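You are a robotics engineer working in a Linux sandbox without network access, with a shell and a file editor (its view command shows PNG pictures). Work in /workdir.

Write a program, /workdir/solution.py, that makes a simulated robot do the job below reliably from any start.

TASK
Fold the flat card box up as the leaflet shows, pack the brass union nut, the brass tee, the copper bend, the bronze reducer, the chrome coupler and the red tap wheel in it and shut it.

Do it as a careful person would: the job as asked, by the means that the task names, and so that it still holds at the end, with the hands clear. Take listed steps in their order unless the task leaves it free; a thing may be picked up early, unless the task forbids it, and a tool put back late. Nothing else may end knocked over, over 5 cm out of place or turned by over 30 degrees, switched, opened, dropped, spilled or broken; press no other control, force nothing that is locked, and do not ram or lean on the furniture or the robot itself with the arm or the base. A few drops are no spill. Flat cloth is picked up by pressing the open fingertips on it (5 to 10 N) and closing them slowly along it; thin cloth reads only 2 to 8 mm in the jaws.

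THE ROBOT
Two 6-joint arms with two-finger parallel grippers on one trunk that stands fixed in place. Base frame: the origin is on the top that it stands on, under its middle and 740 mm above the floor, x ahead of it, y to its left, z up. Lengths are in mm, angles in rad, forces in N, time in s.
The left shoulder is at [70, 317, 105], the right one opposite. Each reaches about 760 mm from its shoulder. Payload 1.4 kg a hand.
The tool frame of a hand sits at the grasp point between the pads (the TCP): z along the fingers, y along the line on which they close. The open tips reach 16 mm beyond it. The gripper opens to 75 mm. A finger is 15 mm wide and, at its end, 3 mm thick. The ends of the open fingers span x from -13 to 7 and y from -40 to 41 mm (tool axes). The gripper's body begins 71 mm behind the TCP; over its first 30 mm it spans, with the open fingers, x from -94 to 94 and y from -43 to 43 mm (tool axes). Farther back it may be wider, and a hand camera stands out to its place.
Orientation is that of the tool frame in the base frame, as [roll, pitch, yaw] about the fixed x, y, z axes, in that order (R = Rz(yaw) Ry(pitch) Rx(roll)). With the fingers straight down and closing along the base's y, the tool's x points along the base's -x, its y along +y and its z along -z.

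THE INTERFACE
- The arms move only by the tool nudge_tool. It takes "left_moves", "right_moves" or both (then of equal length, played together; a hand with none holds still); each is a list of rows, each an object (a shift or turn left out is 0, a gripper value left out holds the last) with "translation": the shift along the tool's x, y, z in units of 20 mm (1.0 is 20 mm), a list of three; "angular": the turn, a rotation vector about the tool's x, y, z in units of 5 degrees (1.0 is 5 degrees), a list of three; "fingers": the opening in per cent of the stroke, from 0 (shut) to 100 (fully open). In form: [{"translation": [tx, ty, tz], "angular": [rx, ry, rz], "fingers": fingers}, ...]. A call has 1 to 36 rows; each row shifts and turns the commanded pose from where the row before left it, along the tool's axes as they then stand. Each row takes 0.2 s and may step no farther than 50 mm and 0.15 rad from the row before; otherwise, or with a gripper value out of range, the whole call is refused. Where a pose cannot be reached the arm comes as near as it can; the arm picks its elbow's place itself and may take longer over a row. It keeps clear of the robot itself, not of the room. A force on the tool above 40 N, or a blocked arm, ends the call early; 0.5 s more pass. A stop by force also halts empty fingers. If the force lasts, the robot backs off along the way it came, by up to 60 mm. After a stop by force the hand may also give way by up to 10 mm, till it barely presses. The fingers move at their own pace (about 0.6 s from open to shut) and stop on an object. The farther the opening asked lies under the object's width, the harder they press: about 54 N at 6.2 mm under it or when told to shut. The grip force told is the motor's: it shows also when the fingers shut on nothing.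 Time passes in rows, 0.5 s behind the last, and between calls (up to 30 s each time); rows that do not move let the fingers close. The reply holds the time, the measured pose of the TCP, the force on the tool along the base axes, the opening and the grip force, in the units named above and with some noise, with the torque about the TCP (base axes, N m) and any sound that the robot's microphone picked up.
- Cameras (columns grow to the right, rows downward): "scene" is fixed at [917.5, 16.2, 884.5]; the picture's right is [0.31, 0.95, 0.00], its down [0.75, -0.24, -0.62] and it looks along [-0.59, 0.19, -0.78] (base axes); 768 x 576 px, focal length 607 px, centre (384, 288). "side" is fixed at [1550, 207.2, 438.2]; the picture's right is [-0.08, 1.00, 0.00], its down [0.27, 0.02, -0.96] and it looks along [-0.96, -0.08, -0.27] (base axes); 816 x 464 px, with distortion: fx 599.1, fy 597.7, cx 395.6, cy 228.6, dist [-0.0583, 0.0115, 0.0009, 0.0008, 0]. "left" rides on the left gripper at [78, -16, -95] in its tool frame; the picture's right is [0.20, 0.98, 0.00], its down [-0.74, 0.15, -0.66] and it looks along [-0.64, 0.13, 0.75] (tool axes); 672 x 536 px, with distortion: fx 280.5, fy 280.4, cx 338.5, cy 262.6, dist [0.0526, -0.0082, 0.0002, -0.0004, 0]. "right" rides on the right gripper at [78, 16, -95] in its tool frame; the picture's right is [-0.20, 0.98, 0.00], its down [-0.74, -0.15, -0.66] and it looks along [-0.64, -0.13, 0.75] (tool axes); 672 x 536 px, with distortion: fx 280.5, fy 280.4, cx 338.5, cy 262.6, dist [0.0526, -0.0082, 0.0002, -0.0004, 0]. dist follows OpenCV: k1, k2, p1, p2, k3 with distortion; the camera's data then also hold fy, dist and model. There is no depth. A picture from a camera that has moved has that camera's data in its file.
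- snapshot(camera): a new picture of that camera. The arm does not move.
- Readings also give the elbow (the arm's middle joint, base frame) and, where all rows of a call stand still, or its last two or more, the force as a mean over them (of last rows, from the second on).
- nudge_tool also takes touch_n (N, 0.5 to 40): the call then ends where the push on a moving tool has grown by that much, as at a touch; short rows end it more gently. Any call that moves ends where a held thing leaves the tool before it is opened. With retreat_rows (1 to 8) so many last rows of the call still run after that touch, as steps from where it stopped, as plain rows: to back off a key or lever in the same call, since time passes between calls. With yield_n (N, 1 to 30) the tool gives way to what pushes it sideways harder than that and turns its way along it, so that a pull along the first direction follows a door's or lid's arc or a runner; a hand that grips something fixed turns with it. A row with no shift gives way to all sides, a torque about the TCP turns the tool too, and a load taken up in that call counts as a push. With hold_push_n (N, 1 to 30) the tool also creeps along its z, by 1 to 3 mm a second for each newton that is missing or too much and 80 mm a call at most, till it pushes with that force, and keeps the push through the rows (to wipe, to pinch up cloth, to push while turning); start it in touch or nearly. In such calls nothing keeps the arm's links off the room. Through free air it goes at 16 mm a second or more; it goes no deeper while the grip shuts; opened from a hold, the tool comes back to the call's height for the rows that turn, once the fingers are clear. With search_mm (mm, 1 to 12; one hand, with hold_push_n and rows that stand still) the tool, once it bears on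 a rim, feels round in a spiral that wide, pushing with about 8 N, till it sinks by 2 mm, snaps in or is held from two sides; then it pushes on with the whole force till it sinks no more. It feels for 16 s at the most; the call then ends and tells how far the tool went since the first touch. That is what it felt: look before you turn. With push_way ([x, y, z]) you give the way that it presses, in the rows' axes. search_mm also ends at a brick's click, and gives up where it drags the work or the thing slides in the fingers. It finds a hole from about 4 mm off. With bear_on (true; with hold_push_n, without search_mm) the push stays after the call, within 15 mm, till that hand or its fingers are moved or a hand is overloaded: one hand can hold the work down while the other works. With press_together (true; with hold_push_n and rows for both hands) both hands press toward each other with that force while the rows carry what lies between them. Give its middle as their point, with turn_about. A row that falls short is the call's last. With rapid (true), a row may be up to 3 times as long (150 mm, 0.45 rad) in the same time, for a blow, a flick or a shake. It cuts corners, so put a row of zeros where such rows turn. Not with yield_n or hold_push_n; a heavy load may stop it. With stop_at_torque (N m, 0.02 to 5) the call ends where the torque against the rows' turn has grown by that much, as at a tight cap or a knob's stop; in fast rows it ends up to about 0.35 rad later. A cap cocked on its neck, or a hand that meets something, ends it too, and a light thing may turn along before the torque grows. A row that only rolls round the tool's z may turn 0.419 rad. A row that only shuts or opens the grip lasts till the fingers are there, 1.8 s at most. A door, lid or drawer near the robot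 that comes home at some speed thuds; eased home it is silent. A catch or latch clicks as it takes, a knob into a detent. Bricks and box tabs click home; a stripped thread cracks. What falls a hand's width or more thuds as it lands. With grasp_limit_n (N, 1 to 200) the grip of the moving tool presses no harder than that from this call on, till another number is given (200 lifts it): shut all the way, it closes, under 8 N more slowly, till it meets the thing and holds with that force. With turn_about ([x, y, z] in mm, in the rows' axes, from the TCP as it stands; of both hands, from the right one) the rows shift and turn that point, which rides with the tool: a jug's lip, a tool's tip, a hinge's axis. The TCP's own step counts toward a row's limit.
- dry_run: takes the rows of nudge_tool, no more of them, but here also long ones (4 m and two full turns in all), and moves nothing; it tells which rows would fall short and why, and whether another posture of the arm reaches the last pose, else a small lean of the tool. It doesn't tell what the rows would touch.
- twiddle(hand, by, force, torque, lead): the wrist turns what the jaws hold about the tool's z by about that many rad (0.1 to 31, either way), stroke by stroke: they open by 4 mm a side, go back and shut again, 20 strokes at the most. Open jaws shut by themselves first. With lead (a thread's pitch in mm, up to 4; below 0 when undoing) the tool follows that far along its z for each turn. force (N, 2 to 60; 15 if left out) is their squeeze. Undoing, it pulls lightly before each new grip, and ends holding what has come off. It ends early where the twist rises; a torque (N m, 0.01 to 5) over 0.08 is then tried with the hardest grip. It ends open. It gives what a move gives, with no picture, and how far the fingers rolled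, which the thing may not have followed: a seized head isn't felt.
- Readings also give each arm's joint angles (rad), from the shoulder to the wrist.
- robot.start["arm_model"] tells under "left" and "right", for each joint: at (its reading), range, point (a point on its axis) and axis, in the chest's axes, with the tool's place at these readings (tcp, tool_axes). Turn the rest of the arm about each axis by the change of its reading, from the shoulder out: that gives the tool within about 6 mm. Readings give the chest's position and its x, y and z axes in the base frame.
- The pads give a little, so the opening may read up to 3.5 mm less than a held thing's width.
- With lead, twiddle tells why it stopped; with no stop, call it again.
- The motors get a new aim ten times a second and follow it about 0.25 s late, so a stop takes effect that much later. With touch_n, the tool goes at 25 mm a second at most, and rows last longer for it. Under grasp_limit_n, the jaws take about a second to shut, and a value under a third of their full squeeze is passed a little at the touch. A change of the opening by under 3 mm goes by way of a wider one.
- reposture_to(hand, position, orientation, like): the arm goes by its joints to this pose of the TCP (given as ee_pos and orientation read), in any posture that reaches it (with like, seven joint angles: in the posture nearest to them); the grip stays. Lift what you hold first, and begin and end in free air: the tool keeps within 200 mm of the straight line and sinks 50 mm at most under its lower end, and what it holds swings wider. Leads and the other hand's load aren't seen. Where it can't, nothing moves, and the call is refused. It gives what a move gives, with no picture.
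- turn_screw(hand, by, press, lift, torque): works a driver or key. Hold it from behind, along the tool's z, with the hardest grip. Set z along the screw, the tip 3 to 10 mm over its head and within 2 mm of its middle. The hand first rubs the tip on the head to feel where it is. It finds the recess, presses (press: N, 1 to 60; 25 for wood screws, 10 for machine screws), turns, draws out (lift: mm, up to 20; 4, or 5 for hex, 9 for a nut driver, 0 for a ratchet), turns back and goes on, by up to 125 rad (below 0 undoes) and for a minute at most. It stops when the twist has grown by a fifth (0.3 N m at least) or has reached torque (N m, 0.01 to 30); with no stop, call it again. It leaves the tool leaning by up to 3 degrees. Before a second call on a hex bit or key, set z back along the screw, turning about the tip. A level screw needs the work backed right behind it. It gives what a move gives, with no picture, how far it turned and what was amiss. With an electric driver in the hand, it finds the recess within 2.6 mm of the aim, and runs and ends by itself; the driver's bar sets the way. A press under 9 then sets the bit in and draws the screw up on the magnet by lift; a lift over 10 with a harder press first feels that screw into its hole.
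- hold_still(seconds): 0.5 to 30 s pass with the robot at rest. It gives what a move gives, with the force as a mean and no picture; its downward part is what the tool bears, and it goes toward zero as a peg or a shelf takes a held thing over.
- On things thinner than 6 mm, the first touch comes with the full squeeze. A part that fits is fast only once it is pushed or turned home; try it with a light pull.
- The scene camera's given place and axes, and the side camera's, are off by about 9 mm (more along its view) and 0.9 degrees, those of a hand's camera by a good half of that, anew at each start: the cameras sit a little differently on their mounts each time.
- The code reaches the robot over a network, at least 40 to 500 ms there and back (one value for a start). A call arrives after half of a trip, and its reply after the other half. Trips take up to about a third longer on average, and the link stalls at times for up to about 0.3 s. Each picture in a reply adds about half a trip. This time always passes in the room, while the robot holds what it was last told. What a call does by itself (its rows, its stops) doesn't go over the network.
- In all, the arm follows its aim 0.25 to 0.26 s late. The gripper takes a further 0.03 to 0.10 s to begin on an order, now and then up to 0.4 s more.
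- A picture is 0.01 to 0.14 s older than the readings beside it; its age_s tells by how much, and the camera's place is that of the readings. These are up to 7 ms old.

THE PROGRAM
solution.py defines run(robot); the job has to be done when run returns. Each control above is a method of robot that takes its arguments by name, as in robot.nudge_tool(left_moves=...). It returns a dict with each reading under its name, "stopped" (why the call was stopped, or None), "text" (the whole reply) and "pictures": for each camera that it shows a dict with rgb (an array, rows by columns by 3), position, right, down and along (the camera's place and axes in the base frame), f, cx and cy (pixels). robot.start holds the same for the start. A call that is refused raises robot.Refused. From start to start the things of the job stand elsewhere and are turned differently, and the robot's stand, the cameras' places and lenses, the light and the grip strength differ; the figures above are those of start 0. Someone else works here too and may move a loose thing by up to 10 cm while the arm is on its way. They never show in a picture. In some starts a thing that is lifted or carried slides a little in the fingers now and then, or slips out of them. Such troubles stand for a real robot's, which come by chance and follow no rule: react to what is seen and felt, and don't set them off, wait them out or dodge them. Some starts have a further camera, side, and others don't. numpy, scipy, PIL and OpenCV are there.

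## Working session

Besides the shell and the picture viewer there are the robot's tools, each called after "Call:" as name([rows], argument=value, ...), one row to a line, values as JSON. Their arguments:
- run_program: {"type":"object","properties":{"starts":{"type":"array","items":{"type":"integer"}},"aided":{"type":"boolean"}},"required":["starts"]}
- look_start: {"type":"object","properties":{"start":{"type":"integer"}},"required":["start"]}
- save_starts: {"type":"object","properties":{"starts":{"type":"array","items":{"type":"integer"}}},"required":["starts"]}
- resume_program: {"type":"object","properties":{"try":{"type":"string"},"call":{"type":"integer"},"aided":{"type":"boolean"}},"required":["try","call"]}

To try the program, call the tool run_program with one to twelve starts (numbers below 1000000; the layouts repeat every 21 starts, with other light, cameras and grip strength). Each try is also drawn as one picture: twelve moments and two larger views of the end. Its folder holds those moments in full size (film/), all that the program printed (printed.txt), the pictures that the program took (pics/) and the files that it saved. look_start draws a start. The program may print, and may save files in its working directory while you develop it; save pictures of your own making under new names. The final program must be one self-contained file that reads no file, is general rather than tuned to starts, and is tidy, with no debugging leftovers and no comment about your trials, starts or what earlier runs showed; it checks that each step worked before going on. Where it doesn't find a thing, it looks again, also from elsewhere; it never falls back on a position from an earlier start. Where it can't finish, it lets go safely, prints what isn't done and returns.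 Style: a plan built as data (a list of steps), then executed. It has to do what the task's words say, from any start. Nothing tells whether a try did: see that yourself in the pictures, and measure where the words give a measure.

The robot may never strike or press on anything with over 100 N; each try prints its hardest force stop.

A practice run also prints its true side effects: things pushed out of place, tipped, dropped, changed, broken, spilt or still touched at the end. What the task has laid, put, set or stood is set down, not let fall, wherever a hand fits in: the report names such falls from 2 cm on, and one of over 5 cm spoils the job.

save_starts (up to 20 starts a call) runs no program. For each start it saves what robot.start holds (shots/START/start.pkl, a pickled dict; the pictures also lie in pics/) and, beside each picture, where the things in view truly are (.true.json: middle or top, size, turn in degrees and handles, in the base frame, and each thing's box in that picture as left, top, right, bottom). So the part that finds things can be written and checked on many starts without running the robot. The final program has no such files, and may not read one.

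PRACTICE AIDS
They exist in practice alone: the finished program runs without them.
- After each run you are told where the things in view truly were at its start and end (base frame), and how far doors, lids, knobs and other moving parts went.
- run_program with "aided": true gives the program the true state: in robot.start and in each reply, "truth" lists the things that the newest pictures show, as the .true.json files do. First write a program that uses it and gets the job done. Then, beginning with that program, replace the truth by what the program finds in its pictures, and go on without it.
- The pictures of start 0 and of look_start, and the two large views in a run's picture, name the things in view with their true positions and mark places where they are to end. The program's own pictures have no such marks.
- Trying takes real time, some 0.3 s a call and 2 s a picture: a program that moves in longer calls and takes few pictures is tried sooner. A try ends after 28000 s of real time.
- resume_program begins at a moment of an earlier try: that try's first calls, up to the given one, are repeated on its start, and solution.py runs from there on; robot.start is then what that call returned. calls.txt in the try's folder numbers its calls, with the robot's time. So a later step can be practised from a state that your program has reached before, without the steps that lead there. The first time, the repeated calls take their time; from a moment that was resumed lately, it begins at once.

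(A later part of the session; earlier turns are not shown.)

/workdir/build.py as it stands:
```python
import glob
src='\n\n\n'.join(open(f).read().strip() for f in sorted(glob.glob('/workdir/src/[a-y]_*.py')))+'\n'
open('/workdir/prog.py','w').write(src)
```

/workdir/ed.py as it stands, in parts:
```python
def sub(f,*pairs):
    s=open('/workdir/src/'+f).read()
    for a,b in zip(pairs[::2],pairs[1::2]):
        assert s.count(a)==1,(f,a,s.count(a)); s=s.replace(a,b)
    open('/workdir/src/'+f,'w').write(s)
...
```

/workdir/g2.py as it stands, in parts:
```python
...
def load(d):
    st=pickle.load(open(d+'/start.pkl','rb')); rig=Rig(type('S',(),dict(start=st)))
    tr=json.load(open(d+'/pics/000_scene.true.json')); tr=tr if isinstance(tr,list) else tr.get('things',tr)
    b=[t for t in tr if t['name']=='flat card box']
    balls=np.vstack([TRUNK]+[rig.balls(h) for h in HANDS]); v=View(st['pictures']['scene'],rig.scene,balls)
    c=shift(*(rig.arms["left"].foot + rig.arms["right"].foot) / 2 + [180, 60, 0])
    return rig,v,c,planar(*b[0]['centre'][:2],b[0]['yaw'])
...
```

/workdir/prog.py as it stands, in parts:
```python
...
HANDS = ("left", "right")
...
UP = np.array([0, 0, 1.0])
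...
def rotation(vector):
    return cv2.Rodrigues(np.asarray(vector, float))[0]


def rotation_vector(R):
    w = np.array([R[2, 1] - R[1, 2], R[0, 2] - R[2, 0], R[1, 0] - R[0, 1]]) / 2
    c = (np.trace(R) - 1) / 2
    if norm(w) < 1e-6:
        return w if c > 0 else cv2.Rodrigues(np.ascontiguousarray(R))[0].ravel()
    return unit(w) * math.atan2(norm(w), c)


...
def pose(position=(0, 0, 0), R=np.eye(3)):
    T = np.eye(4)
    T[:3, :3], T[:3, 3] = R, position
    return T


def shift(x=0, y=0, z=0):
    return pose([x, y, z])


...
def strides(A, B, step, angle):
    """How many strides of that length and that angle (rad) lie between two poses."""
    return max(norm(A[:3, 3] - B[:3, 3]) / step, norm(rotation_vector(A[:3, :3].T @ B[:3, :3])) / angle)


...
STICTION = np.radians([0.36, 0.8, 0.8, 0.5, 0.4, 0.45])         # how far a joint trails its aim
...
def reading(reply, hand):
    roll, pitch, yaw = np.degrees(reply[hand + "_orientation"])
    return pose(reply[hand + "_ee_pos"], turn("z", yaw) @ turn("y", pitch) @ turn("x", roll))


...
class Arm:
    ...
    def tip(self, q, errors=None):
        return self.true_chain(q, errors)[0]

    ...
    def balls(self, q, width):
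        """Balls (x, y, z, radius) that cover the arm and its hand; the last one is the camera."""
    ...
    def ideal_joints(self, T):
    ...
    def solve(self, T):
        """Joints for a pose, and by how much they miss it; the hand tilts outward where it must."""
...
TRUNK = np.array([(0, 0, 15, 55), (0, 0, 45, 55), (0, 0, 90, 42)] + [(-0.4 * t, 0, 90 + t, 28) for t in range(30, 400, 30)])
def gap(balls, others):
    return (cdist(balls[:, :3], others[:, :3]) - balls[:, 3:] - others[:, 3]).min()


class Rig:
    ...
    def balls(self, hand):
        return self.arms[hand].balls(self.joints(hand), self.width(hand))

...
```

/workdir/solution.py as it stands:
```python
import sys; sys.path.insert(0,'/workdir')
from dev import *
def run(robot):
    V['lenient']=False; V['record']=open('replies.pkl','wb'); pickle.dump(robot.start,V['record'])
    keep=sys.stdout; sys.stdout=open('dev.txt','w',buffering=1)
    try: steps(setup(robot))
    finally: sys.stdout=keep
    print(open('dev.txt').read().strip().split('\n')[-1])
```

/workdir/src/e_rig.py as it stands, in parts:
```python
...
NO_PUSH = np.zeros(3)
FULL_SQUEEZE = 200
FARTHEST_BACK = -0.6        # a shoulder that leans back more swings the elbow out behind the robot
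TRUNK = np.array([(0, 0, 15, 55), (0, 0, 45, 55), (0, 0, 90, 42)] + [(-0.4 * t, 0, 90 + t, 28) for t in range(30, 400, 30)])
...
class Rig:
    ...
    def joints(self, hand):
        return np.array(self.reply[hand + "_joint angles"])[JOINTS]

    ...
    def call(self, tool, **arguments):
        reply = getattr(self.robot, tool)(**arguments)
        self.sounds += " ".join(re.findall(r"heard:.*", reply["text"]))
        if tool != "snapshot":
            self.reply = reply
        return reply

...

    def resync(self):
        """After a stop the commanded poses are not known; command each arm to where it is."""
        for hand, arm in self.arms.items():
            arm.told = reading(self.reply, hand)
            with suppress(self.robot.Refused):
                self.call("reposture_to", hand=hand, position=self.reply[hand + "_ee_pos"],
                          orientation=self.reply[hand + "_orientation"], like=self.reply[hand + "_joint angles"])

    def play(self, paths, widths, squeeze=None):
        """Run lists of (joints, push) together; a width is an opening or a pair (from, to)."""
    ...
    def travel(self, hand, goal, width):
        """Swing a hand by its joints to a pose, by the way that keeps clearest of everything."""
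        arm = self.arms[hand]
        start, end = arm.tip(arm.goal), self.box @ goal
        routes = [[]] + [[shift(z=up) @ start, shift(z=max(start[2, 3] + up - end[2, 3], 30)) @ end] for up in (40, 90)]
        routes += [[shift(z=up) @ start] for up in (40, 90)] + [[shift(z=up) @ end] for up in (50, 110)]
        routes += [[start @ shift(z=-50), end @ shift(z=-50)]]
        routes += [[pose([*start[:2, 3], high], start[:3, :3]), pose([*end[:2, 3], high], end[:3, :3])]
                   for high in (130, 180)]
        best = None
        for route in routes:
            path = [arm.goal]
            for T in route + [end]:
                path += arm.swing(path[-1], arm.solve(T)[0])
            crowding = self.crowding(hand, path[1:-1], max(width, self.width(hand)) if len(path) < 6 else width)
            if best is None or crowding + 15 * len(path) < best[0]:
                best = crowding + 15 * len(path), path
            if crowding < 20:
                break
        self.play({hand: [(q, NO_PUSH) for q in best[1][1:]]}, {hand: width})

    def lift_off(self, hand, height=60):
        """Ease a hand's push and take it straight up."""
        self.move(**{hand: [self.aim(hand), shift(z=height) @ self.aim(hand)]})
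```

```bash
cd /workdir && python3 - <<'E'
import pickle,numpy as np,glob
from prog import *
np.set_printoptions(precision=2,suppress=True,linewidth=200)
f=open('runs/088_start3042/replies.pkl','rb'); start=pickle.load(f); i=0
while True:
    try: n,k,r=pickle.load(f)
    except EOFError: break
    i+=1
    if 291<=i<=296:
        print('----',i,n,{a:(len(b) if isinstance(b,list) else b) for a,b in k.items()})
        if n!='snapshot': print(r['text'][:900])
        if i in(294,295) and n=='nudge_tool':
            for row in k['left_moves']: print(round(norm(row['translation'])*20,1),round(np.radians(norm(row['angular'])*5),3),end=' | ')
            print()
E
cat src/i_lid.py
```

```text
---- 291 nudge_tool {'left_moves': 9}
clock: 554.8
left_ee_pos: [355.8, 420.4, 181.5]
left_orientation: [3.11, 0.216, -2.744]
left_contact_force: [-3.6, -1.1, -2.5]
left_ft_torque: [0.0, -0.04, -0.05]
left_gripper_width: 62.0
left_grasp_force: 0.1
left_joint angles: [-0.37, 0.176, 0.0, 1.393, 1.358, 1.607, 0.026]
left_elbow: [122.2, 323.9, 365.0]
right_ee_pos: [337.1, -97.8, 25.0]
right_orientation: [3.079, 0.018, -2.377]
right_contact_force: [0.5, -0.2, 3.4]
right_ft_torque: [0.02, 0.04, -0.09]
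right_gripper_width: 8.7
right_grasp_force: 41.2
right_joint angles: [0.618, 0.485, 0.0, 1.618, 1.03, 1.506, -0.147]
right_elbow: [177.0, -217.0, 339.1]
left joints allow a turn about the tool's z of: [2.094, -2.094]
chest position: [0.3, 0.1, 104.8]
chest axes: [[1.0, 0.0, 0.0], [0.0, 1.0, 0.0], [0.0, 0.0, 1.0]]
---- 292 nudge_tool {'right_moves': 13}
clock: 558.2
left_ee_pos: [356.0, 420.3, 181.8]
left_orientation: [3.11, 0.216, -2.745]
left_contact_force: [-2.2, -0.4, -1.7]
left_ft_torque: [-0.02, -0.03, -0.05]
left_gripper_width: 62.0
left_grasp_force: 0.0
left_joint angles: [-0.37, 0.176, 0.0, 1.391, 1.358, 1.607, 0.026]
left_elbow: [122.2, 323.9, 365.0]
right_ee_pos: [299.6, -112.0, 26.9]
right_orientation: [3.087, -0.028, -3.087]
right_contact_force: [2.0, 1.0, 4.8]
right_ft_torque: [0.07, 0.03, 0.08]
right_gripper_width: 8.7
right_grasp_force: 40.9
right_joint angles: [0.562, 0.328, 0.0, 1.845, 0.967, 1.51, 0.508]
right_elbow: [149.1, -243.9, 355.0]
right joints allow a turn about the tool's z of: [1.571, -2.618]
chest position: [0.3, 0.1, 104.8]
chest axes: [[1.0, 0.0, 0.0001], [0.0, 1.0, 0.0], [-0.0001, 0.0, 1.0]]
---- 293 snapshot {'camera': 'left'}
---- 294 snapshot {'camera': 'right'}
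---- 295 nudge_tool {'left_moves': 27}
clock: 565.8
left_ee_pos: [173.1, 166.2, 120.8]
left_orientation: [2.219, -0.146, 0.862]
left_contact_force: [-1.0, -0.2, 1.1]
left_ft_torque: [0.03, -0.01, 0.05]
left_gripper_width: 62.0
left_grasp_force: 0.0
left_joint angles: [1.84, -0.897, 0.0, 2.662, 0.967, 2.433, -0.703]
left_elbow: [108.9, 480.0, 270.0]
right_ee_pos: [299.7, -112.2, 26.9]
right_orientation: [3.087, -0.028, -3.089]
right_contact_force: [0.5, 0.9, 4.2]
right_ft_torque: [0.03, -0.01, 0.06]
right_gripper_width: 8.7
right_grasp_force: 40.5
right_joint angles: [0.56, 0.326, 0.0, 1.847, 0.965, 1.51, 0.51]
right_elbow: [149.1, -243.9, 355.0]
left joints allow a turn about the tool's z of: [0.873, -0.524]
chest position: [0.3, 0.1, 104.8]
chest axes: [[1.0, 0.0, 0.0], [0.0, 1.0, 0.0], [0.0, 0.0, 1.0]]
33.5 0.06 | 24.6 0.03 | 31.7 0.139 | 27.4 0.118 | 25.9 0.119 | 24.4 0.12 | 22.9 0.12 | 21.4 0.121 | 19.9 0.121 | 18.4 0.122 | 16.9 0.122 | 15.5 0.123 | 14.1 0.123 | 12.7 0.124 | 11.4 0.124 | 10.2 0.125 | 9.1 0.125 | 8.2 0.126 | 7.4 0.126 | 6.9 0.126 | 6.6 0.127 | 6.6 0.127 | 6.9 0.128 | 7.3 0.128 | 7.9 0.129 | 27.7 0.058 | 23.9 0.02 | 
---- 296 nudge_tool {'left_moves': 4}
clock: 567.4
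left_ee_pos: [202.9, 145.6, 87.6]
left_orientation: [2.234, -0.171, 0.876]
left_contact_force: [-1.1, 0.2, 1.0]
left_ft_torque: [0.0, 0.02, 0.02]
left_gripper_width: 62.0
left_grasp_force: 0.0
left_joint angles: [1.541, -0.833, 0.0, 2.81, 0.532, 2.29, -1.052]
left_elbow: [55.0, 475.1, 282.9]
right_ee_pos: [299.7, -112.2, 26.9]
right_orientation: [3.088, -0.028, -3.091]
right_contact_force: [0.9, 1.6, 3.5]
right_ft_torque: [-0.03, 0.0, 0.13]
right_gripper_width: 8.7
right_grasp_force: 40.8
right_joint angles: [0.56, 0.326, 0.0, 1.847, 0.965, 1.51, 0.51]
right_elbow: [149.1, -243.9, 355.0]
left joints allow a turn about the tool's z of: [0.698, -0.873]
chest position: [0.3, 0.1, 104.8]
chest axes: [[1.0, 0.0, 0.0], [0.0, 1.0, 0.0], [0.0, 0.0, 1.0]]
# ---------------------------------------------------------------- creasing the lid

# Places of the box in the table frame, where the arms have room for the work and the tray is not in the way.
SQUARE = planar(-60, 56, 0)
FOR_LEFT_WING = planar(-55, 45, -42)
FOR_SHUTTING = planar(-68, 118, -45)


def pinch_box(rig):
    """Take the locked front wall in the right hand."""
    if rig.pinching:
        return
    let_go_of_card(rig)
    for _ in range(3):
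        above, from_aside = rig.box @ shift(z=58) @ PINCH, look_from(rig, "right corner")
        rig.travel("right", shift(z=58) @ PINCH, 36)
        if not locate(rig, [from_aside, rig.view("right")]):
            search_from_afar(rig)
        elif strides(above, rig.box @ shift(z=58) @ PINCH, 25, 0.2) < 1:
            break
    rig.move(step=15, right=[shift(z=55) @ PINCH, PINCH])
    rig.grip("right", 4)
    if not 6.5 < rig.width("right") < 12:
        raise Failed("the front wall is not between the jaws")
    rig.holder, rig.pinching = "right", True
    locate(rig, [])


def place_box(rig, place):
    """Slide the box by its front wall to a place in the table frame."""
    pinch_box(rig)
    for _ in range(3):
        move = inv(rig.box) @ rig.table @ place
        if strides(np.eye(4), move, 10, 0.07) < 1:
            return
        swept = np.vstack([apply(rig.box @ blend(np.eye(4), move, t), card_points(rig.angles)) for t in (0.3, 0.6, 1)])
        if gap(rig.balls("left"), np.pad(swept, [(0, 0), (0, 1)])) < 25:
            park(rig, "left", 62)
        before, goal = rig.at("right"), move @ grasp_on_box(rig)
        rig.move(step=14, angle=0.08, right=[(goal, -UP), (goal, -5 * UP)])
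        moved = rig.at("right") @ inv(before)
        rig.box = rig.box @ planar(*moved[:2, 3], yaw_of(moved))
        locate(rig, [rig.view(hand) for hand in HANDS])
    raise Failed("the box does not slide to its place")


def grasp_on_box(rig):
    """The pose of the pinching hand, wherever along the wall it has come to be."""
    return pose([rig.at("right")[0, 3], *PINCH[1:3, 3]], PINCH[:3, :3])


def edgewise(point, way, flip):
    """The pose in which the jaws pinch the flat blank at that point, the fingers pointing toward way."""
    return pose([*point, CARD / 2], pointing(compass(way), flip * compass(way - 90)))


def lift_lid(rig, edge, top):
    """Tip the box so that a finger gets under that point of the lid's edge, then swing the lid up by it."""
    opening = 70

    def lid(angle):
        return panel_poses({"back wall": angle})["lid"]

    def tipped(angle):
        return about([0, -70.7, 0], turn("x", angle))

    R = (lid(55) @ edgewise(edge, -110, 1))[:3, :3]

    def stage(angle, force=0, tip=0):
        T = tipped(tip) @ lid(angle)
        inward = R[:, 2] if angle < 55 else -T[:3, 1]
        return pose(apply(T, [*edge, 0]) + 27 * inward + lid(55)[:3, 2] * opening / 2, R), force * T[:3, 2]

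    place_box(rig, SQUARE)
    start, grasp, bracing = stage(0, tip=15)[0], grasp_on_box(rig), np.array([0, 2.5, -5])
    rig.travel("left", shift(0, 30, 40) @ start @ shift(z=-30), opening)
    rig.move(step=10, angle=0.06, right=tipped(15) @ grasp)
    rig.move(step=15, left=[shift(0, 30, 20) @ start @ shift(z=-30), shift(0, 8, -6) @ start])
    rig.move(step=8, angle=0.06, right=[(tipped(7.5) @ grasp, bracing), (grasp, bracing)],
             left=[stage(14, 2, 7.5), stage(28, 2.3)])
    rig.move(step=15, left=[stage(angle, 2.3) for angle in (40, 55, 70, top - 10, top)])
    rig.wait(1.5)
    rig.move(step=20, left=[stage(top - 14, 1), stage(56), stage(0.38 * top), stage(0.38 * top)[0] @ shift(z=-55)],
             right=[(grasp, bracing), (grasp, -5 * UP)])


def roll_tab(rig, name, grasp, lead, lowered, top, rest):
    """Pinch a wing or the flap of the raised lid and roll it over; the lid is led down to make room."""
    raised = rig.angles["back wall"]

    def stage(angle, wall=None):
        wall = np.interp(angle, [lead, 100], [raised, lowered]) if wall is None else wall
        return panel_poses({"back wall": wall, name: angle})[name] @ grasp

    first = max(lead, rig.angles.get(name, 0))
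    rig.travel("left", stage(first, raised) @ shift(z=-48), 62)
    rig.move(step=15, left=stage(first, raised))
    rig.grip("left", 0)
    if rig.width("left") < 0.8:
        raise Failed(f"the {name} is not between the jaws")
    rig.move(angle=0.11, left=[stage(angle) for angle in np.linspace(first, top, 10)])
    rig.wait(2.5)
    rig.move(angle=0.14, left=[stage(angle) for angle in np.linspace(top, rest, 5)])
    rig.grip("left", 26)
    rig.move(left=stage(rest) @ shift(z=-52))


def crease_wing(rig, side):
    s = SIGN[side]
    place_box(rig, SQUARE if s > 0 else FOR_LEFT_WING)
    roll_tab(rig, side + " wing", edgewise((108 * s, 205), -90 - 40 * s, s), 10 if s > 0 else 18, 32, 140, 80)


def crease_flap(rig):
    place_box(rig, SQUARE)
    roll_tab(rig, "flap", edgewise((32, 257), -121, 1), 17, 12, 118, 64)


def press_wing(rig, side):
    """Stand one finger on the lid and draw the wing nearly flat with the other, so that it stays upright."""
    way = 90 - 90 * SIGN[side]

    def astride(opening, height=4.2, force=0):
        inner_tip = np.array([42 * SIGN[side], 185, height])
        return pose(inner_tip + rays(way, 20)[0] * opening / 2, leaning(-90, way, 20)), -force * UP

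    place_box(rig, SQUARE)
    rig.travel("left", astride(75, 105)[0], 75)
    rig.move(step=15, left=[astride(75, 15), astride(75), astride(75, force=15)])
    rig.move(step=3.5, grip={"left": (75, 17)}, left=astride(17, force=17))
    rig.wait(1.5)
    rig.move(step=5, grip={"left": (17, 65)}, left=astride(65, force=10))
    rig.move(left=[astride(65), astride(65, 105)])
```

```bash
cd /workdir && cat > drift.py <<'E'
"joint errors of free hands per step, to see a commanded pose that has drifted"
import pickle,numpy as np,glob,sys
from prog import *
np.set_printoptions(precision=1,suppress=True,linewidth=220)
for d in sorted(sum((glob.glob('runs/%s*/log.pkl'%a) for a in sys.argv[1:]),[])):
    L,R=pickle.load(open(d,'rb'))
    for h in HANDS:
        o=[]
        for s in range(33):
            X=[r for r in R if r['h']==h and r['step']==s and not r['push'].any() and r['at'][2,3]>60 and norm(r['F'])<7]
            if not X: o.append(' .'); continue
            e=[norm(np.degrees(rotation_vector(r['at'][:3,:3]@r['aim'][:3,:3].T))) for r in X]
            p=[norm(r['at'][:3,3]-r['aim'][:3,3]) for r in X]
            o.append('%2.0f'%np.median(p))
        print(d.split('/')[1][:14].ljust(14),h[0],' '.join(o))
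E
python3 drift.py 082 083 088
```

```text
082_start1008  l  3  3  3  4  4  3  4  3  2  .  .  .  .  .  .  2  1  2  2  3  3  5  3  2  3  2  3  3  4  3  .  4  4
082_start1008  r  3  3  3  2  7  .  .  .  3  2  2  2  1  3  2  4  .  .  .  .  .  .  4  .  .  .  .  .  .  4  3  .  3
082_start1012  l  3  2  2  3  2  3  2  2  0  .  .  .  .  .  .  1  2  2  2  4  3  3  3  3  2  3  4  3  8  4  .  3  7
082_start1012  r  2  2  2  3  5  .  .  .  3  3  3  2  2  5  2  2  .  .  .  .  .  .  2  .  .  .  .  .  .  4  2  .  2
082_start1014  l  2  2  2  3  4  4  6  3  2  .  .  .  .  .  .  2  2  2  2  4  2  3  3  2  3  4  3  2  4  3  .  4  3
082_start1014  r  2  3  2  3  6  .  .  .  2  3  3  2  1  2  2  2  .  .  .  .  .  .  4  .  .  .  .  .  .  1  2  .  2
082_start1020  l  1  2  2  7  2  2  3  2  2  .  .  .  .  .  .  1  1  1  2  4  2  2  2  2  2  3  2  2  4  2  .  3  2
082_start1020  r  2  2  2  1  5  .  .  .  2  2  3  1  1  3  2  0  .  .  .  .  .  .  3  .  .  .  .  .  .  3  2  .  4
082_start1022  l  2  2  3  2  2  1  2  2  3  .  .  .  .  .  .  2  2  2  2  4  2  2  3  2  3  3  3  3  3  2  .  4  2
082_start1022  r  2  3  2  2  2  .  .  .  1  2  2  2  2  2  3  4  .  .  2  .  .  .  2  .  .  .  .  .  .  2  3  .  2
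082_start1023  l  2  1  2  3  2  2  3  3  2  .  .  .  .  3  .  2  1  2  2  3  3  4  2  4  3  2  2  3  1  3  .  1  3
082_start1023  r  3  3  2  3  4  .  .  .  2  4  3  2  2  3  2  2  .  .  .  .  .  .  2  .  .  .  .  .  .  2  1  .  3
082_start1024  l  2  4  3  9  2  2  5  1  2  .  .  .  .  .  .  3  2  2  2  5  1  2  3  4  4  4  4  3  0  2  .  1  3
082_start1024  r  2  3  3  3  5  .  .  .  2  4  2  2  1  3  2  2  .  .  .  .  .  .  3  .  .  .  .  .  .  3  2  .  3
082_start1026  l  3  1  2  7  3  2  3  3  2  .  .  .  .  .  .  3  2  2  2  4  2  3  4  6  5  4  2  3  4  3  .  3  5
082_start1026  r  2  2  3  2  4  .  .  .  1  2  3  2  3  4  3  3  .  .  .  .  .  .  4  .  .  .  .  .  .  3  4  .  5
082_start1027  l  2  1  2  4  2  1  4  2  2  .  .  .  .  .  .  1  2  3  1  4  2  2  2  3  2  2  3  1  1  2  .  3  2
082_start1027  r  2  1  2  2  6  .  .  .  1  3  3  1  2  2  1  2  .  .  .  .  .  .  1  .  .  .  .  .  .  3  2  .  3
083_start2017  l  2  2  2  3  4  2  3  4  3  .  .  .  .  .  .  3  2  1  2  3  1  4  3  2  3  4  3  3  1  4  .  3  4
083_start2017  r  2  2  2  2  5  .  .  .  3  2  3  3  1  3  2  2  .  .  .  .  .  .  2  .  .  .  .  .  .  2  2  .  3
083_start2018  l  2  1  3  4  2  2  3  2  2  .  .  .  .  .  .  2  2  1  1  3  2  4  2  2  2  3  4  2  1  4  .  4  3
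083_start2018  r  2  2  2  2  4  .  .  .  2  2  3  1  1  3  2  2  .  .  .  .  .  .  1  .  .  .  .  .  .  3  2  .  2
083_start2019  l  2  3  2  9  1  1  1  2  3  .  .  .  .  .  .  3  2  2  1  5  2  3  2  4  3  3  2  2  2  2  .  2  2
083_start2019  r  3  3  2  2  5  .  .  .  2  4  3  2  2  3  2  2  .  .  .  .  .  .  4  .  .  .  .  .  .  2  2  .  4
083_start2021  l  3  1  3  2  3  1  6  2  4  .  .  .  .  .  .  3  3  2  2  4  3  2  3  5  2  3  2  3  3  2  .  5  4
083_start2021  r  3  3  2  3  5  .  .  .  3  4  5  3  3  1  1  1  .  .  .  .  .  .  2  .  .  .  .  .  .  3  2  .  5
083_start2023  l  3  2  3  4  2  3  4  2  1  .  .  .  .  .  .  2  2  2  2  5  3  2  3  3  3  2  2  3  2  5  .  7  2
083_start2023  r  4  2  2  3  4  .  .  .  3  2  4  1  2  5  3  3  .  .  .  .  .  .  4  .  .  .  .  .  .  2  2  .  2
083_start2024  l  3  2  3  4  3  3  2  2  3  .  .  .  .  .  .  3  2  2  2  4  4  5  4  3  3  2  3  3  2  5  .  2  3
083_start2024  r  3  2  2  2  6  .  .  .  2  2  2  2  2  3  2  1  .  .  .  .  .  .  2  .  .  .  .  .  .  1  2  .  2
083_start2025  l  2  2  2  4  2  2  3  2  3  .  .  .  .  .  .  2  2  2  2  4  2  3  3  3  3  4  3  3  2  2  .  1  3
083_start2025  r  3  2  1  2  5  .  .  .  2  2  3  2  1  2  2  2  .  .  .  .  .  .  2  .  .  .  .  .  .  2  2  .  2
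083_start2026  l  3  .  .  .  .  .  .  .  .  .  .  .  .  .  .  .  .  .  .  .  .  .  .  .  .  .  .  .  .  .  .  .  .
083_start2026  r  2  .  .  .  .  .  .  .  .  .  .  .  .  .  .  .  .  .  .  .  .  .  .  .  .  .  .  .  .  .  .  .  .
083_start2027  l  2  3  2  6  2  2  5  2  4  .  .  .  .  .  .  2  2  2  1  5  2  2  4  4  3  4  4  3  2  4  .  5  5
083_start2027  r  3  2  2  2  5  .  .  .  2  4  4  3  2  2  2  1  .  .  .  .  .  .  2  .  .  .  .  .  .  2  3  .  2
088_start2021  l  2  1  3  5  2  2  3  1  1  .  .  .  .  .  .  3  2  3  2  5  3  3  4  3  3  3  3  3  3  3  .  2  2
088_start2021  r  3  2  3  2  7  .  .  .  3  4  2  3  3  3  3  4  .  .  .  .  .  .  4  .  .  .  .  .  .  5  2  .  2
088_start2024  l  2  2  2  3  3  5  3  4  2  .  .  .  .  .  .  4  2  2  2  4  3  4  2  2  4  2  4  3  2  4  .  2  2
088_start2024  r  3  3  2  2  3  .  .  .  2  2  4  2  3  2  2  2  .  .  .  .  .  .  2  .  .  .  .  .  .  1  3  .  2
088_start2026  l  2  2  2  6  1  1  2  2  1  .  .  .  .  .  .  2  1  1  1  5  2  2  3  2  2  3  3  2  2  3  .  1  4
088_start2026  r  2  2  2  3  4  .  .  .  3  3  2  1  1  3  3  2  .  1  .  .  .  .  2  .  .  .  .  .  .  2  2  .  3
088_start3038  l  2  2  2  6  2  1  3  2  2  .  .  .  .  .  .  3  2  1  2  4  1  3  2  4  3  4  4  3  2  2  .  1  3
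088_start3038  r  2  3  3  2  6  .  .  .  3  4  2  4  1  1  2  4  .  .  .  .  .  .  4  .  .  .  .  .  .  2  3  .  4
088_start3042  l  3  2  3  7  2  1  5  2  3  .  .  .  .  .  .  2  2  7  3  8  9  6 18  .  .  .  .  .  .  .  .  .  .
088_start3042  r  2  2  2  2  5  .  .  .  2  3  3  2  2  1  3  2  .  .  .  .  .  .  2  .  .  .  .  .  .  .  .  .  .
088_start3050  l  2  1  2  4  2  2  4  1  3  .  .  .  .  .  .  1  2  1  1  4  2  2  3  2  3  2  2  2  4  2  .  3  3
088_start3050  r  2  2  2  1  5  .  .  .  1  4  3  2  1  2  2  2  .  .  .  .  .  .  2  .  .  .  .  .  .  2  2  .  1
088_start3052  l  2  3  2  4  2  2  5  3  1  .  .  .  .  .  .  3  2  2  2  4  4  4  2  2  3  5  3  4  3  3  .  2  7
088_start3052  r  2  3  2  2  5  .  .  .  3  4  4  2  2  3  2  3  .  .  .  .  .  .  3  .  .  .  .  .  .  2  2  .  3
088_start3054  l  3  2  2  3  2  2  4  3  2  .  .  .  .  .  .  3  2  2  2  3  1  3  4  3  3  2  1  2  3  2  .  2  1
088_start3054  r  1  2  1  2  5  .  .  .  2  1  3  1  1  2  2  2  .  .  .  .  .  .  2  .  .  .  .  .  .  3  2  .  2
088_start3084  l  2  2  3  4  2  2  4  2  2  .  .  .  .  .  .  2  2  2  2  4  1  3  4  2  2  3  3  3  2  3  .  4  3
088_start3084  r  3  2  2  2  5  .  .  .  2  3  2  1  1  3  2  2  .  .  .  .  .  .  3  .  .  .  .  .  .  2  2  .  1
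```

```bash
cd /workdir && python3 - <<'E'
import pickle,numpy as np,glob
from prog import *
np.set_printoptions(precision=2,suppress=True,linewidth=200)
E=[];B=[]
for d in sorted(glob.glob('runs/08[238]*/log.pkl')):
    L,R=pickle.load(open(d,'rb'))
    last={}
    for r in R:
        p=last.get(r['h']); last[r['h']]=r
        if p is None: continue
        far=strides(p['aim'],r['aim'],90,0.7)>1
        if far and not r['push'].any() and r['at'][2,3]>50:
            (B if '3042' in d and r['h']=='left' and r['call']>=295 else E).append(np.r_[abs(r['err'])-np.degrees(STICTION),r['step']])
E=np.array(E);B=np.array(B)
print(len(E),len(B))
for p in (50,90,97,99,100): print(p,np.percentile(E[:,:6],p,axis=0), np.percentile(E[:,:6].max(1),p))
print(B)
for t in (0.5,0.7,0.9,1.2): print(t,(E[:,:6].max(1)>t).mean(),(B[:,:6].max(1)>t).mean(), np.bincount(E[E[:,:6].max(1)>t,6].astype(int)))
E
grep -n "def park" -A14 src/*.py; grep -n "body" runs/08[238]*/dev.txt | cut -c1-330
```

```text
2431 21
50 [-0.2  -0.51 -0.44 -0.23 -0.23 -0.26] 0.0032524758240810026
90 [ 0.05 -0.09  0.2   0.21  0.05  0.1 ] 0.46160453566537263
97 [0.23 0.24 0.82 0.59 0.31 0.4 ] 0.9875517226213119
99 [0.36 1.58 1.5  1.3  0.54 0.68] 2.658153697388907
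100 [0.92 4.91 5.4  3.17 2.04 3.68] 5.397885057433561
[[ 0.28  0.53  0.47  1.53  0.49  3.1  17.  ]
 [ 0.77 -0.44 -0.06  0.8  -0.28  0.24 17.  ]
 [ 1.09 -0.69 -0.63  0.34  0.23  0.24 17.  ]
 [ 1.31  0.96 -0.08 -0.42 -0.21  1.32 18.  ]
 [ 1.39  2.06  0.57  1.85  0.2   0.31 18.  ]
 [ 1.5  -0.24 -0.64 -0.19  0.59  0.05 19.  ]
 [ 1.92 -0.72 -0.7   0.25  0.04 -0.25 19.  ]
 [ 1.9   0.13 -0.28  0.06  0.24 -0.12 20.  ]
 [ 1.81 -0.15  0.25  0.3   0.57  0.08 20.  ]
 [ 0.93  0.28 -0.07 -0.15  0.07  1.51 21.  ]
 [ 0.73  0.4  -0.58 -0.06  0.42  1.48 21.  ]
 [ 1.93 -0.02  1.72 -0.27 -0.35 -0.39 22.  ]
 [ 1.84 -0.4  -0.48 -0.27  0.49 -0.2  22.  ]
 [ 2.17 -0.64  0.74 -0.39 -0.37  0.66 22.  ]
 [ 1.65 -0.48 -0.34 -0.2   0.4   0.19 22.  ]
 [ 2.09 -0.41  1.18 -0.32 -0.07 -0.29 22.  ]
 [ 1.65 -0.07 -0.43  0.21  0.38  0.37 22.  ]
 [ 1.94  0.2   2.71  0.89  0.19  0.12 22.  ]
 [ 2.15 -0.49  0.95 -0.05 -0.17 -0.39 22.  ]
 [ 1.81  0.14 -0.41  0.2   0.41 -0.02 22.  ]
 [ 1.98 -0.73 -0.57  0.13  0.13 -0.02 22.  ]]
0.5 0.08967503085150144 1.0 [20  3 26  9 16  2 13  3  0  0  0  1  3  4  1  2  3  8 26 16  3  1 10 12  7  6  6  6  0  6  0  0  5]
0.7 0.05183052241875771 1.0 [ 7  0 13  4 12  1 11  2  0  0  0  0  1  3  0  1  3  2 25  5  1  1  6  7  4  4  4  4  0  1  0  0  4]
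0.9 0.03537638831756479 0.9523809523809523 [ 1  0  6  2 11  1  9  0  0  0  0  0  0  3  0  1  3  2 25  1  0  1  3  3  2  3  3  3  0  1  0  0  2]
1.2 0.021801727684080625 0.9047619047619048 [ 0  0  1  1  5  0  6  0  0  0  0  0  0  2  0  0  2  1 25  0  0  0  1  1  1  1  1  3  0  0  0  0  2]
src/f_blank.py:21:def park(rig, hand, width=75):
src/f_blank.py-22-    way, radius = PARKING[hand]
src/f_blank.py-23-    place = rig.arms[hand].foot + radius * compass(way) + 170 * UP
src/f_blank.py-24-    rig.travel(hand, inv(rig.box) @ pose(place, upright(way, 15)), width)
src/f_blank.py-25-
src/f_blank.py-26-
src/f_blank.py-27-def search_from_afar(rig):
src/f_blank.py-28-    """Find the box again in the scene camera's picture."""
src/f_blank.py-29-    frame, quality = search_box(rig.view("scene"), rig.box, rig.angles)
src/f_blank.py-30-    if quality < 0.15:
src/f_blank.py-31-        raise Failed("the box is not to be seen")
src/f_blank.py-32-    rig.box = frame
src/f_blank.py-33-
src/f_blank.py-34-
src/f_blank.py-35-def sight_blank(rig, hand, goal):
runs/082_start1022/dev.txt:189:  !! 351 left hand out of reach, approached as far as the arm can: row 17 (row 17: the arm would meet the robot's body; short by 4.0 mm and 0.087 rad)
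runs/082_start1022/dev.txt:191:  !! 355 left hand out of reach, approached as far as the arm can: row 1 (row 1: the arm would meet the robot's body; short by 15.0 mm and 0.14 rad)
runs/088_start2026/dev.txt:149:  !! 298 left hand out of reach, approached as far as the arm can: row 25 (row 25: the arm would meet the robot's body; short by 4.0 mm and 0.07 rad)
runs/088_start2026/dev.txt:151:  !! 302 left hand out of reach, approached as far as the arm can: row 1 (row 1: the arm would meet the robot's body; short by 8.0 mm and 0.087 rad)
```

```bash
cd /workdir && cat > lw.py <<'E'
import pickle,numpy as np,glob,sys
from prog import *
np.set_printoptions(precision=2,suppress=True,linewidth=200)
for d in sorted(glob.glob('runs/08[238]*/replies.pkl')):
    D=d[:-11]
    L,R=pickle.load(open(D+'log.pkl','rb')); M=pickle.load(open(D+'marks.pkl','rb'))
    if 18 not in M: continue
    st=pickle.loads(M[18])[0]; arm=st['arms']['left']
    X=[r for r in R if r['h']=='left' and r['step']==17 and r['w']>55]
    r=[x for x in X if x['aim'][0,3]<-110]
    if not r: print(D,'none'); continue
    r=r[0]; q=r['q']; T=arm.tip(q)
    o=[]
    for up in (0,25,50):
        qq=arm.solve(shift(z=up)@T)[0]; b=arm.balls(qq,62)
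        own=np.vstack([[*arm.foot + 40 * UP, 45], b[:9] + [0, 0, 0, 5]])
        o.append((round(gap(b,TRUNK)),round(gap(b[19:],own))))
    print(D[5:],T[:3,3].round(),q,o)
E
python3 lw.py; python3 - <<'E'
import pickle
s=pickle.load(open('/workdir/shots/0/start.pkl','rb')); print(s['arm_model']['left']['range'])
E
```

```text
082_start1008/ [170. 148. 110.] [ 1.92 -0.86  2.66  1.02  2.43 -0.6 ] [(69, 24), (72, 35), (76, 44)]
082_start1012/ [172. 147. 110.] [ 1.88 -0.91  2.67  0.95  2.44 -0.77] [(77, 28), (81, 39), (86, 48)]
082_start1014/ [171. 162. 110.] [ 2.02 -0.89  2.64  1.05  2.44 -0.49] [(77, 17), (80, 27), (84, 37)]
082_start1020/ [175. 157. 100.] [ 1.88 -1.05  2.75  0.95  2.42 -0.71] [(94, 14), (98, 24), (103, 35)]
082_start1022/ [175. 177. 110.] [ 1.94 -0.87  2.64  1.13  2.45 -0.51] [(76, 11), (79, 21), (84, 32)]
082_start1023/ [178. 157. 110.] [ 1.89 -0.94  2.67  0.96  2.44 -0.77] [(84, 23), (88, 33), (93, 43)]
082_start1024/ [175. 147. 110.] [ 1.87 -0.9   2.68  0.95  2.4  -0.77] [(77, 29), (81, 40), (86, 49)]
082_start1026/ [169. 147. 105.] [ 1.94 -0.93  2.71  0.97  2.5  -0.65] [(77, 23), (81, 34), (85, 44)]
082_start1027/ [166. 160. 110.] [ 2.02 -0.87  2.64  1.06  2.44 -0.47] [(76, 17), (78, 27), (82, 38)]
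083_start2017/ [163. 160. 110.] [ 2.07 -0.81  2.61  1.06  2.5  -0.43] [(72, 14), (74, 23), (78, 35)]
083_start2018/ [174. 163. 105.] [ 1.98 -0.95  2.69  0.98  2.49 -0.62] [(86, 15), (90, 27), (94, 36)]
083_start2019/ [177. 159. 105.] [ 1.92 -0.96  2.7   0.93  2.46 -0.8 ] [(87, 20), (91, 31), (96, 41)]
083_start2021/ [168. 163. 105.] [ 2.06 -0.91  2.67  1.05  2.5  -0.5 ] [(81, 12), (84, 21), (88, 33)]
083_start2023/ [177. 152. 110.] [ 1.93 -0.86  2.66  0.96  2.47 -0.64] [(72, 27), (76, 38), (81, 47)]
083_start2024/ [169. 165. 100.] [ 2.07 -0.91  2.7   1.    2.57 -0.52] [(86, 9), (88, 17), (92, 28)]
083_start2025/ [169. 157. 105.] [ 2.   -0.9   2.69  1.02  2.48 -0.5 ] [(78, 17), (81, 29), (85, 38)]
083_start2027/ [180. 154. 110.] [ 1.86 -0.95  2.68  0.96  2.39 -0.77] [(84, 24), (88, 35), (94, 44)]
088_start2021/ [168. 162. 105.] [ 2.06 -0.89  2.66  1.05  2.51 -0.49] [(79, 12), (82, 20), (86, 32)]
088_start2024/ [167. 156. 110.] [ 2.02 -0.81  2.62  0.99  2.52 -0.58] [(70, 22), (73, 29), (76, 42)]
088_start2026/ [143. 161. 149.] [ 2.23 -0.73  2.45  1.42  2.53 -0.19] [(82, 6), (87, -37), (79, -31)]
088_start3038/ [172. 162. 101.] [ 1.97 -0.98  2.73  0.99  2.46 -0.65] [(88, 11), (92, 22), (96, 33)]
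088_start3042/ [175. 144. 110.] [ 1.85 -0.92  2.68  0.93  2.45 -0.76] [(78, 30), (82, 41), (88, 50)]
088_start3050/ [166. 163. 105.] [ 2.09 -0.88  2.66  1.07  2.51 -0.46] [(81, 11), (83, 18), (87, 31)]
088_start3052/ [183. 156. 105.] [ 1.91 -0.95  2.71  0.93  2.47 -0.69] [(84, 21), (89, 32), (94, 42)]
088_start3054/ [172. 158. 105.] [ 1.95 -0.94  2.7   1.    2.47 -0.57] [(83, 17), (86, 29), (91, 38)]
088_start3084/ [174. 148. 105.] [ 1.89 -0.95  2.72  0.94  2.48 -0.7 ] [(80, 23), (84, 35), (89, 44)]
[[-2.58309, 3.01942], [-1.53589, 2.05949], [0.0, 0.0], [0.03491, 3.05433], [-1.53589, 1.53589], [0.03491, 3.10669], [-2.05949, 2.05949]]
```

```bash
cd /workdir && cat > lw2.py <<'E'
import pickle,numpy as np,glob,sys
from prog import *
np.set_printoptions(precision=2,suppress=True,linewidth=200)
for d in sorted(glob.glob('runs/08[238]*/replies.pkl')):
    D=d[:-11]
    L,R=pickle.load(open(D+'log.pkl','rb')); M=pickle.load(open(D+'marks.pkl','rb'))
    if 18 not in M: continue
    st,c0,_=pickle.loads(M[17]); c1=pickle.loads(M[18])[1]; arm=st['arms']['left']; T=arm.told.copy()
    f=open(d,'rb'); pickle.load(f); i=0; best=None
    while i<c1:
        n,k,r=pickle.load(f); i+=1
        if i<=c0 or n!='nudge_tool' or 'left_moves' not in k: continue
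        Q=[]
        for row in k['left_moves']:
            T=T@pose(np.array(row['translation'])*20,rotation(np.radians(np.array(row['angular'])*5))); Q.append(arm.ideal_joints(T))
        Q=np.array(Q)
        if Q[-1,0]>1.6:
            j=np.argmax(Q[:,3]+Q[:,4]); print(D[5:],len(Q),j+1,Q[j],'last',Q[-1],'SHORT' if 'out of reach' in r['text'] else ''); break
E
python3 lw2.py
```

```text
082_start1008/ 24 24 [ 2.06 -0.83  2.62  1.18  2.47 -0.41] last [ 2.06 -0.83  2.62  1.18  2.47 -0.41] 
082_start1012/ 17 17 [ 2.03 -0.88  2.62  1.11  2.49 -0.57] last [ 2.03 -0.88  2.62  1.11  2.49 -0.57] 
082_start1014/ 18 18 [ 2.17 -0.85  2.59  1.22  2.49 -0.28] last [ 2.17 -0.85  2.59  1.22  2.49 -0.28] 
082_start1020/ 19 19 [ 2.05 -1.    2.7   1.13  2.49 -0.47] last [ 2.05 -1.    2.7   1.13  2.49 -0.47] 
082_start1022/ 22 22 [ 2.1  -0.82  2.59  1.3   2.48 -0.28] last [ 2.1  -0.82  2.59  1.3   2.48 -0.28] 
082_start1023/ 24 24 [ 2.04 -0.9   2.62  1.13  2.5  -0.57] last [ 2.04 -0.9   2.62  1.13  2.5  -0.57] 
082_start1024/ 24 24 [ 2.   -0.88  2.63  1.11  2.46 -0.59] last [ 2.   -0.88  2.63  1.11  2.46 -0.59] 
082_start1026/ 17 17 [ 2.09 -0.87  2.66  1.16  2.55 -0.41] last [ 2.09 -0.87  2.66  1.16  2.55 -0.41] 
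082_start1027/ 23 23 [ 2.16 -0.83  2.59  1.22  2.48 -0.26] last [ 2.16 -0.83  2.59  1.22  2.48 -0.26] 
083_start2017/ 22 22 [ 2.2  -0.76  2.56  1.23  2.53 -0.22] last [ 2.2  -0.76  2.56  1.23  2.53 -0.22] 
083_start2018/ 18 18 [ 2.14 -0.89  2.63  1.18  2.55 -0.37] last [ 2.14 -0.89  2.63  1.18  2.55 -0.37] 
083_start2019/ 17 17 [ 2.08 -0.91  2.65  1.11  2.52 -0.58] last [ 2.08 -0.91  2.65  1.11  2.52 -0.58] 
083_start2021/ 18 18 [ 2.22 -0.84  2.62  1.24  2.55 -0.25] last [ 2.22 -0.84  2.62  1.24  2.55 -0.25] 
083_start2023/ 23 23 [ 2.07 -0.82  2.61  1.14  2.52 -0.43] last [ 2.07 -0.82  2.61  1.14  2.52 -0.43] 
083_start2024/ 18 18 [ 2.24 -0.83  2.65  1.21  2.61 -0.24] last [ 2.24 -0.83  2.65  1.21  2.61 -0.24] 
083_start2025/ 18 18 [ 2.15 -0.85  2.64  1.2   2.53 -0.27] last [ 2.15 -0.85  2.64  1.2   2.53 -0.27] 
083_start2027/ 24 24 [ 2.01 -0.92  2.63  1.12  2.45 -0.58] last [ 2.01 -0.92  2.63  1.12  2.45 -0.58] 
088_start2021/ 18 18 [ 2.22 -0.83  2.62  1.24  2.55 -0.24] last [ 2.22 -0.83  2.62  1.24  2.55 -0.24] 
088_start2024/ 23 23 [ 2.16 -0.77  2.58  1.17  2.56 -0.37] last [ 2.16 -0.77  2.58  1.17  2.56 -0.37] 
088_start2026/ 27 25 [ 2.45 -0.67  2.46  1.64  2.5   0.13] last [ 1.99 -0.88  2.63  1.09  2.48 -0.59] SHORT
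088_start3038/ 18 18 [ 2.14 -0.92  2.68  1.18  2.52 -0.4 ] last [ 2.14 -0.92  2.68  1.18  2.52 -0.4 ] 
088_start3042/ 27 25 [ 2.44 -0.68  2.46  1.65  2.52  0.16] last [ 1.98 -0.89  2.64  1.1   2.49 -0.57] 
088_start3050/ 16 16 [ 2.24 -0.82  2.61  1.26  2.55 -0.2 ] last [ 2.24 -0.82  2.61  1.26  2.55 -0.2 ] 
088_start3052/ 17 17 [ 2.07 -0.9   2.66  1.11  2.54 -0.46] last [ 2.07 -0.9   2.66  1.11  2.54 -0.46] 
088_start3054/ 18 18 [ 2.11 -0.89  2.65  1.18  2.52 -0.33] last [ 2.11 -0.89  2.65  1.18  2.52 -0.33] 
088_start3084/ 17 17 [ 2.05 -0.9   2.67  1.13  2.54 -0.46] last [ 2.05 -0.9   2.67  1.13  2.54 -0.46] 
```

```bash
cd /workdir && cat ed.py res_at.py && cat > /tmp/e.py <<'E'
import sys; sys.path.insert(0,'/workdir')
from ed import *
sub('src/e_rig.py','''    def resync(self):
        """After a stop the commanded poses are not known; command each arm to where it is."""
        for hand, arm in self.arms.items():
            arm.told = reading(self.reply, hand)
            with suppress(self.robot.Refused):
                self.call("reposture_to", hand=hand, position=self.reply[hand + "_ee_pos"],
                          orientation=self.reply[hand + "_orientation"], like=self.reply[hand + "_joint angles"])
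''','''    def command(self, hand, T):
        """Set the pose from which a hand's next rows count."""
        self.arms[hand].told = T
        with suppress(self.robot.Refused):
            self.call("reposture_to", hand=hand, position=T[:3, 3].tolist(), like=self.reply[hand + "_joint angles"],
                      orientation=Rotation.from_matrix(T[:3, :3]).as_euler("xyz").tolist())

    def resync(self):
        """After a stop the commanded poses are not known; command each arm to where it is."""
        for hand in HANDS:
            self.command(hand, reading(self.reply, hand))
''','''        self.play({hand: [(q, NO_PUSH) for q in best[1][1:]]}, {hand: width})
''','''        self.play({hand: [(q, NO_PUSH) for q in best[1][1:]]}, {hand: width})
        if (abs(self.joints(hand) - arm.goal) > STICTION + ASTRAY).any():
            self.command(hand, arm.told)
''','''FARTHEST_BACK = -0.6 ''','''ASTRAY = math.radians(0.8)  # a free joint that is farther off shows that a row has fallen short unreported
FARTHEST_BACK = -0.6 ''')
E
python3 /tmp/e.py && python3 build.py && grep -n "crowding" src/*.py && python3 res_at.py 088_start3042 17 19 && cat solution.py
```

```text
def sub(f,*pairs):
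    s=open('/workdir/src/'+f).read()
    for a,b in zip(pairs[::2],pairs[1::2]):
        assert s.count(a)==1,(f,a,s.count(a)); s=s.replace(a,b)
    open('/workdir/src/'+f,'w').write(s)
def between(f,a,b,new):
    s=open('/workdir/src/'+f).read(); i=s.index(a); j=s.index(b,i) if b else len(s)
    open('/workdir/src/'+f,'w').write(s[:i]+new+s[j:])
"writes solution.py resuming from RUN at step MARK; prints the call"
import sys,pickle,glob,os
from prog import *
run=os.path.basename(sorted(glob.glob('/workdir/runs/'+sys.argv[1]+'*'))[0]); m=int(sys.argv[2]); last=sys.argv[3] if len(sys.argv)>3 else 99
print(run,'call',pickle.loads(pickle.load(open(f'/workdir/runs/{run}/marks.pkl','rb'))[m])[1])
open('solution.py','w').write(f'''import sys; sys.path.insert(0,'/workdir')
from dev import *
def run(robot):
    rig=setup(robot,({run!r},{m}))
    steps(rig,{m},{last})
''')Traceback (most recent call last):
  File "/tmp/e.py", line 3, in <module>
    sub('src/e_rig.py','''    def resync(self):
    ~~~^^^^^^^^^^^^^^^^^^^^^^^^^^^^^^^^^^^^^^^^
            """After a stop the commanded poses are not known; command each arm to where it is."""
            ^^^^^^^^^^^^^^^^^^^^^^^^^^^^^^^^^^^^^^^^^^^^^^^^^^^^^^^^^^^^^^^^^^^^^^^^^^^^^^^^^^^^^^
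    ...<20 lines>...
    ''','''FARTHEST_BACK = -0.6 ''','''ASTRAY = math.radians(0.8)  # a free joint that is farther off shows that a row has fallen short unreported
    ^^^^^^^^^^^^^^^^^^^^^^^^^^^^^^^^^^^^^^^^^^^^^^^^^^^^^^^^^^^^^^^^^^^^^^^^^^^^^^^^^^^^^^^^^^^^^^^^^^^^^^^^^^^^^^^^^^^^^^^^^^^^^^^^^^^^^^^^^^^^^^
    FARTHEST_BACK = -0.6 ''')
    ^^^^^^^^^^^^^^^^^^^^^^^^^
  File "/workdir/ed.py", line 2, in sub
    s=open('/workdir/src/'+f).read()
      ~~~~^^^^^^^^^^^^^^^^^^^
FileNotFoundError: [Errno 2] No such file or directory: '/workdir/src/src/e_rig.py'
```

```bash
cd /workdir && sed -i "s#'src/e_rig.py'#'e_rig.py'#" /tmp/e.py && python3 /tmp/e.py && python3 build.py && grep -n "crowding" src/*.py && python3 res_at.py 088_start3042 17 23 && cat solution.py
```

```text
src/e_rig.py:142:    def crowding(self, hand, path, width):
src/e_rig.py:170:            crowding = self.crowding(hand, path[1:-1], max(width, self.width(hand)) if len(path) < 6 else width)
src/e_rig.py:171:            if best is None or crowding + 15 * len(path) < best[0]:
src/e_rig.py:172:                best = crowding + 15 * len(path), path
src/e_rig.py:173:            if crowding < 20:
src/f_blank.py:37:    if rig.crowding(hand, [rig.arms[hand].solve(rig.box @ goal)[0]], 75) > 100:
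src/g_look.py:46:        if rig.crowding(place, [rig.arms[place].solve(rig.box @ goal)[0]], rig.width(place)) < 100:
src/k_pack.py:68:                cost += 4 * max(-room, 0) + 0.05 * rig.crowding("left", joints[:1], width + 16)
088_start3042 call 290
import sys; sys.path.insert(0,'/workdir')
from dev import *
def run(robot):
    rig=setup(robot,('088_start3042',17))
    steps(rig,17,23)
```

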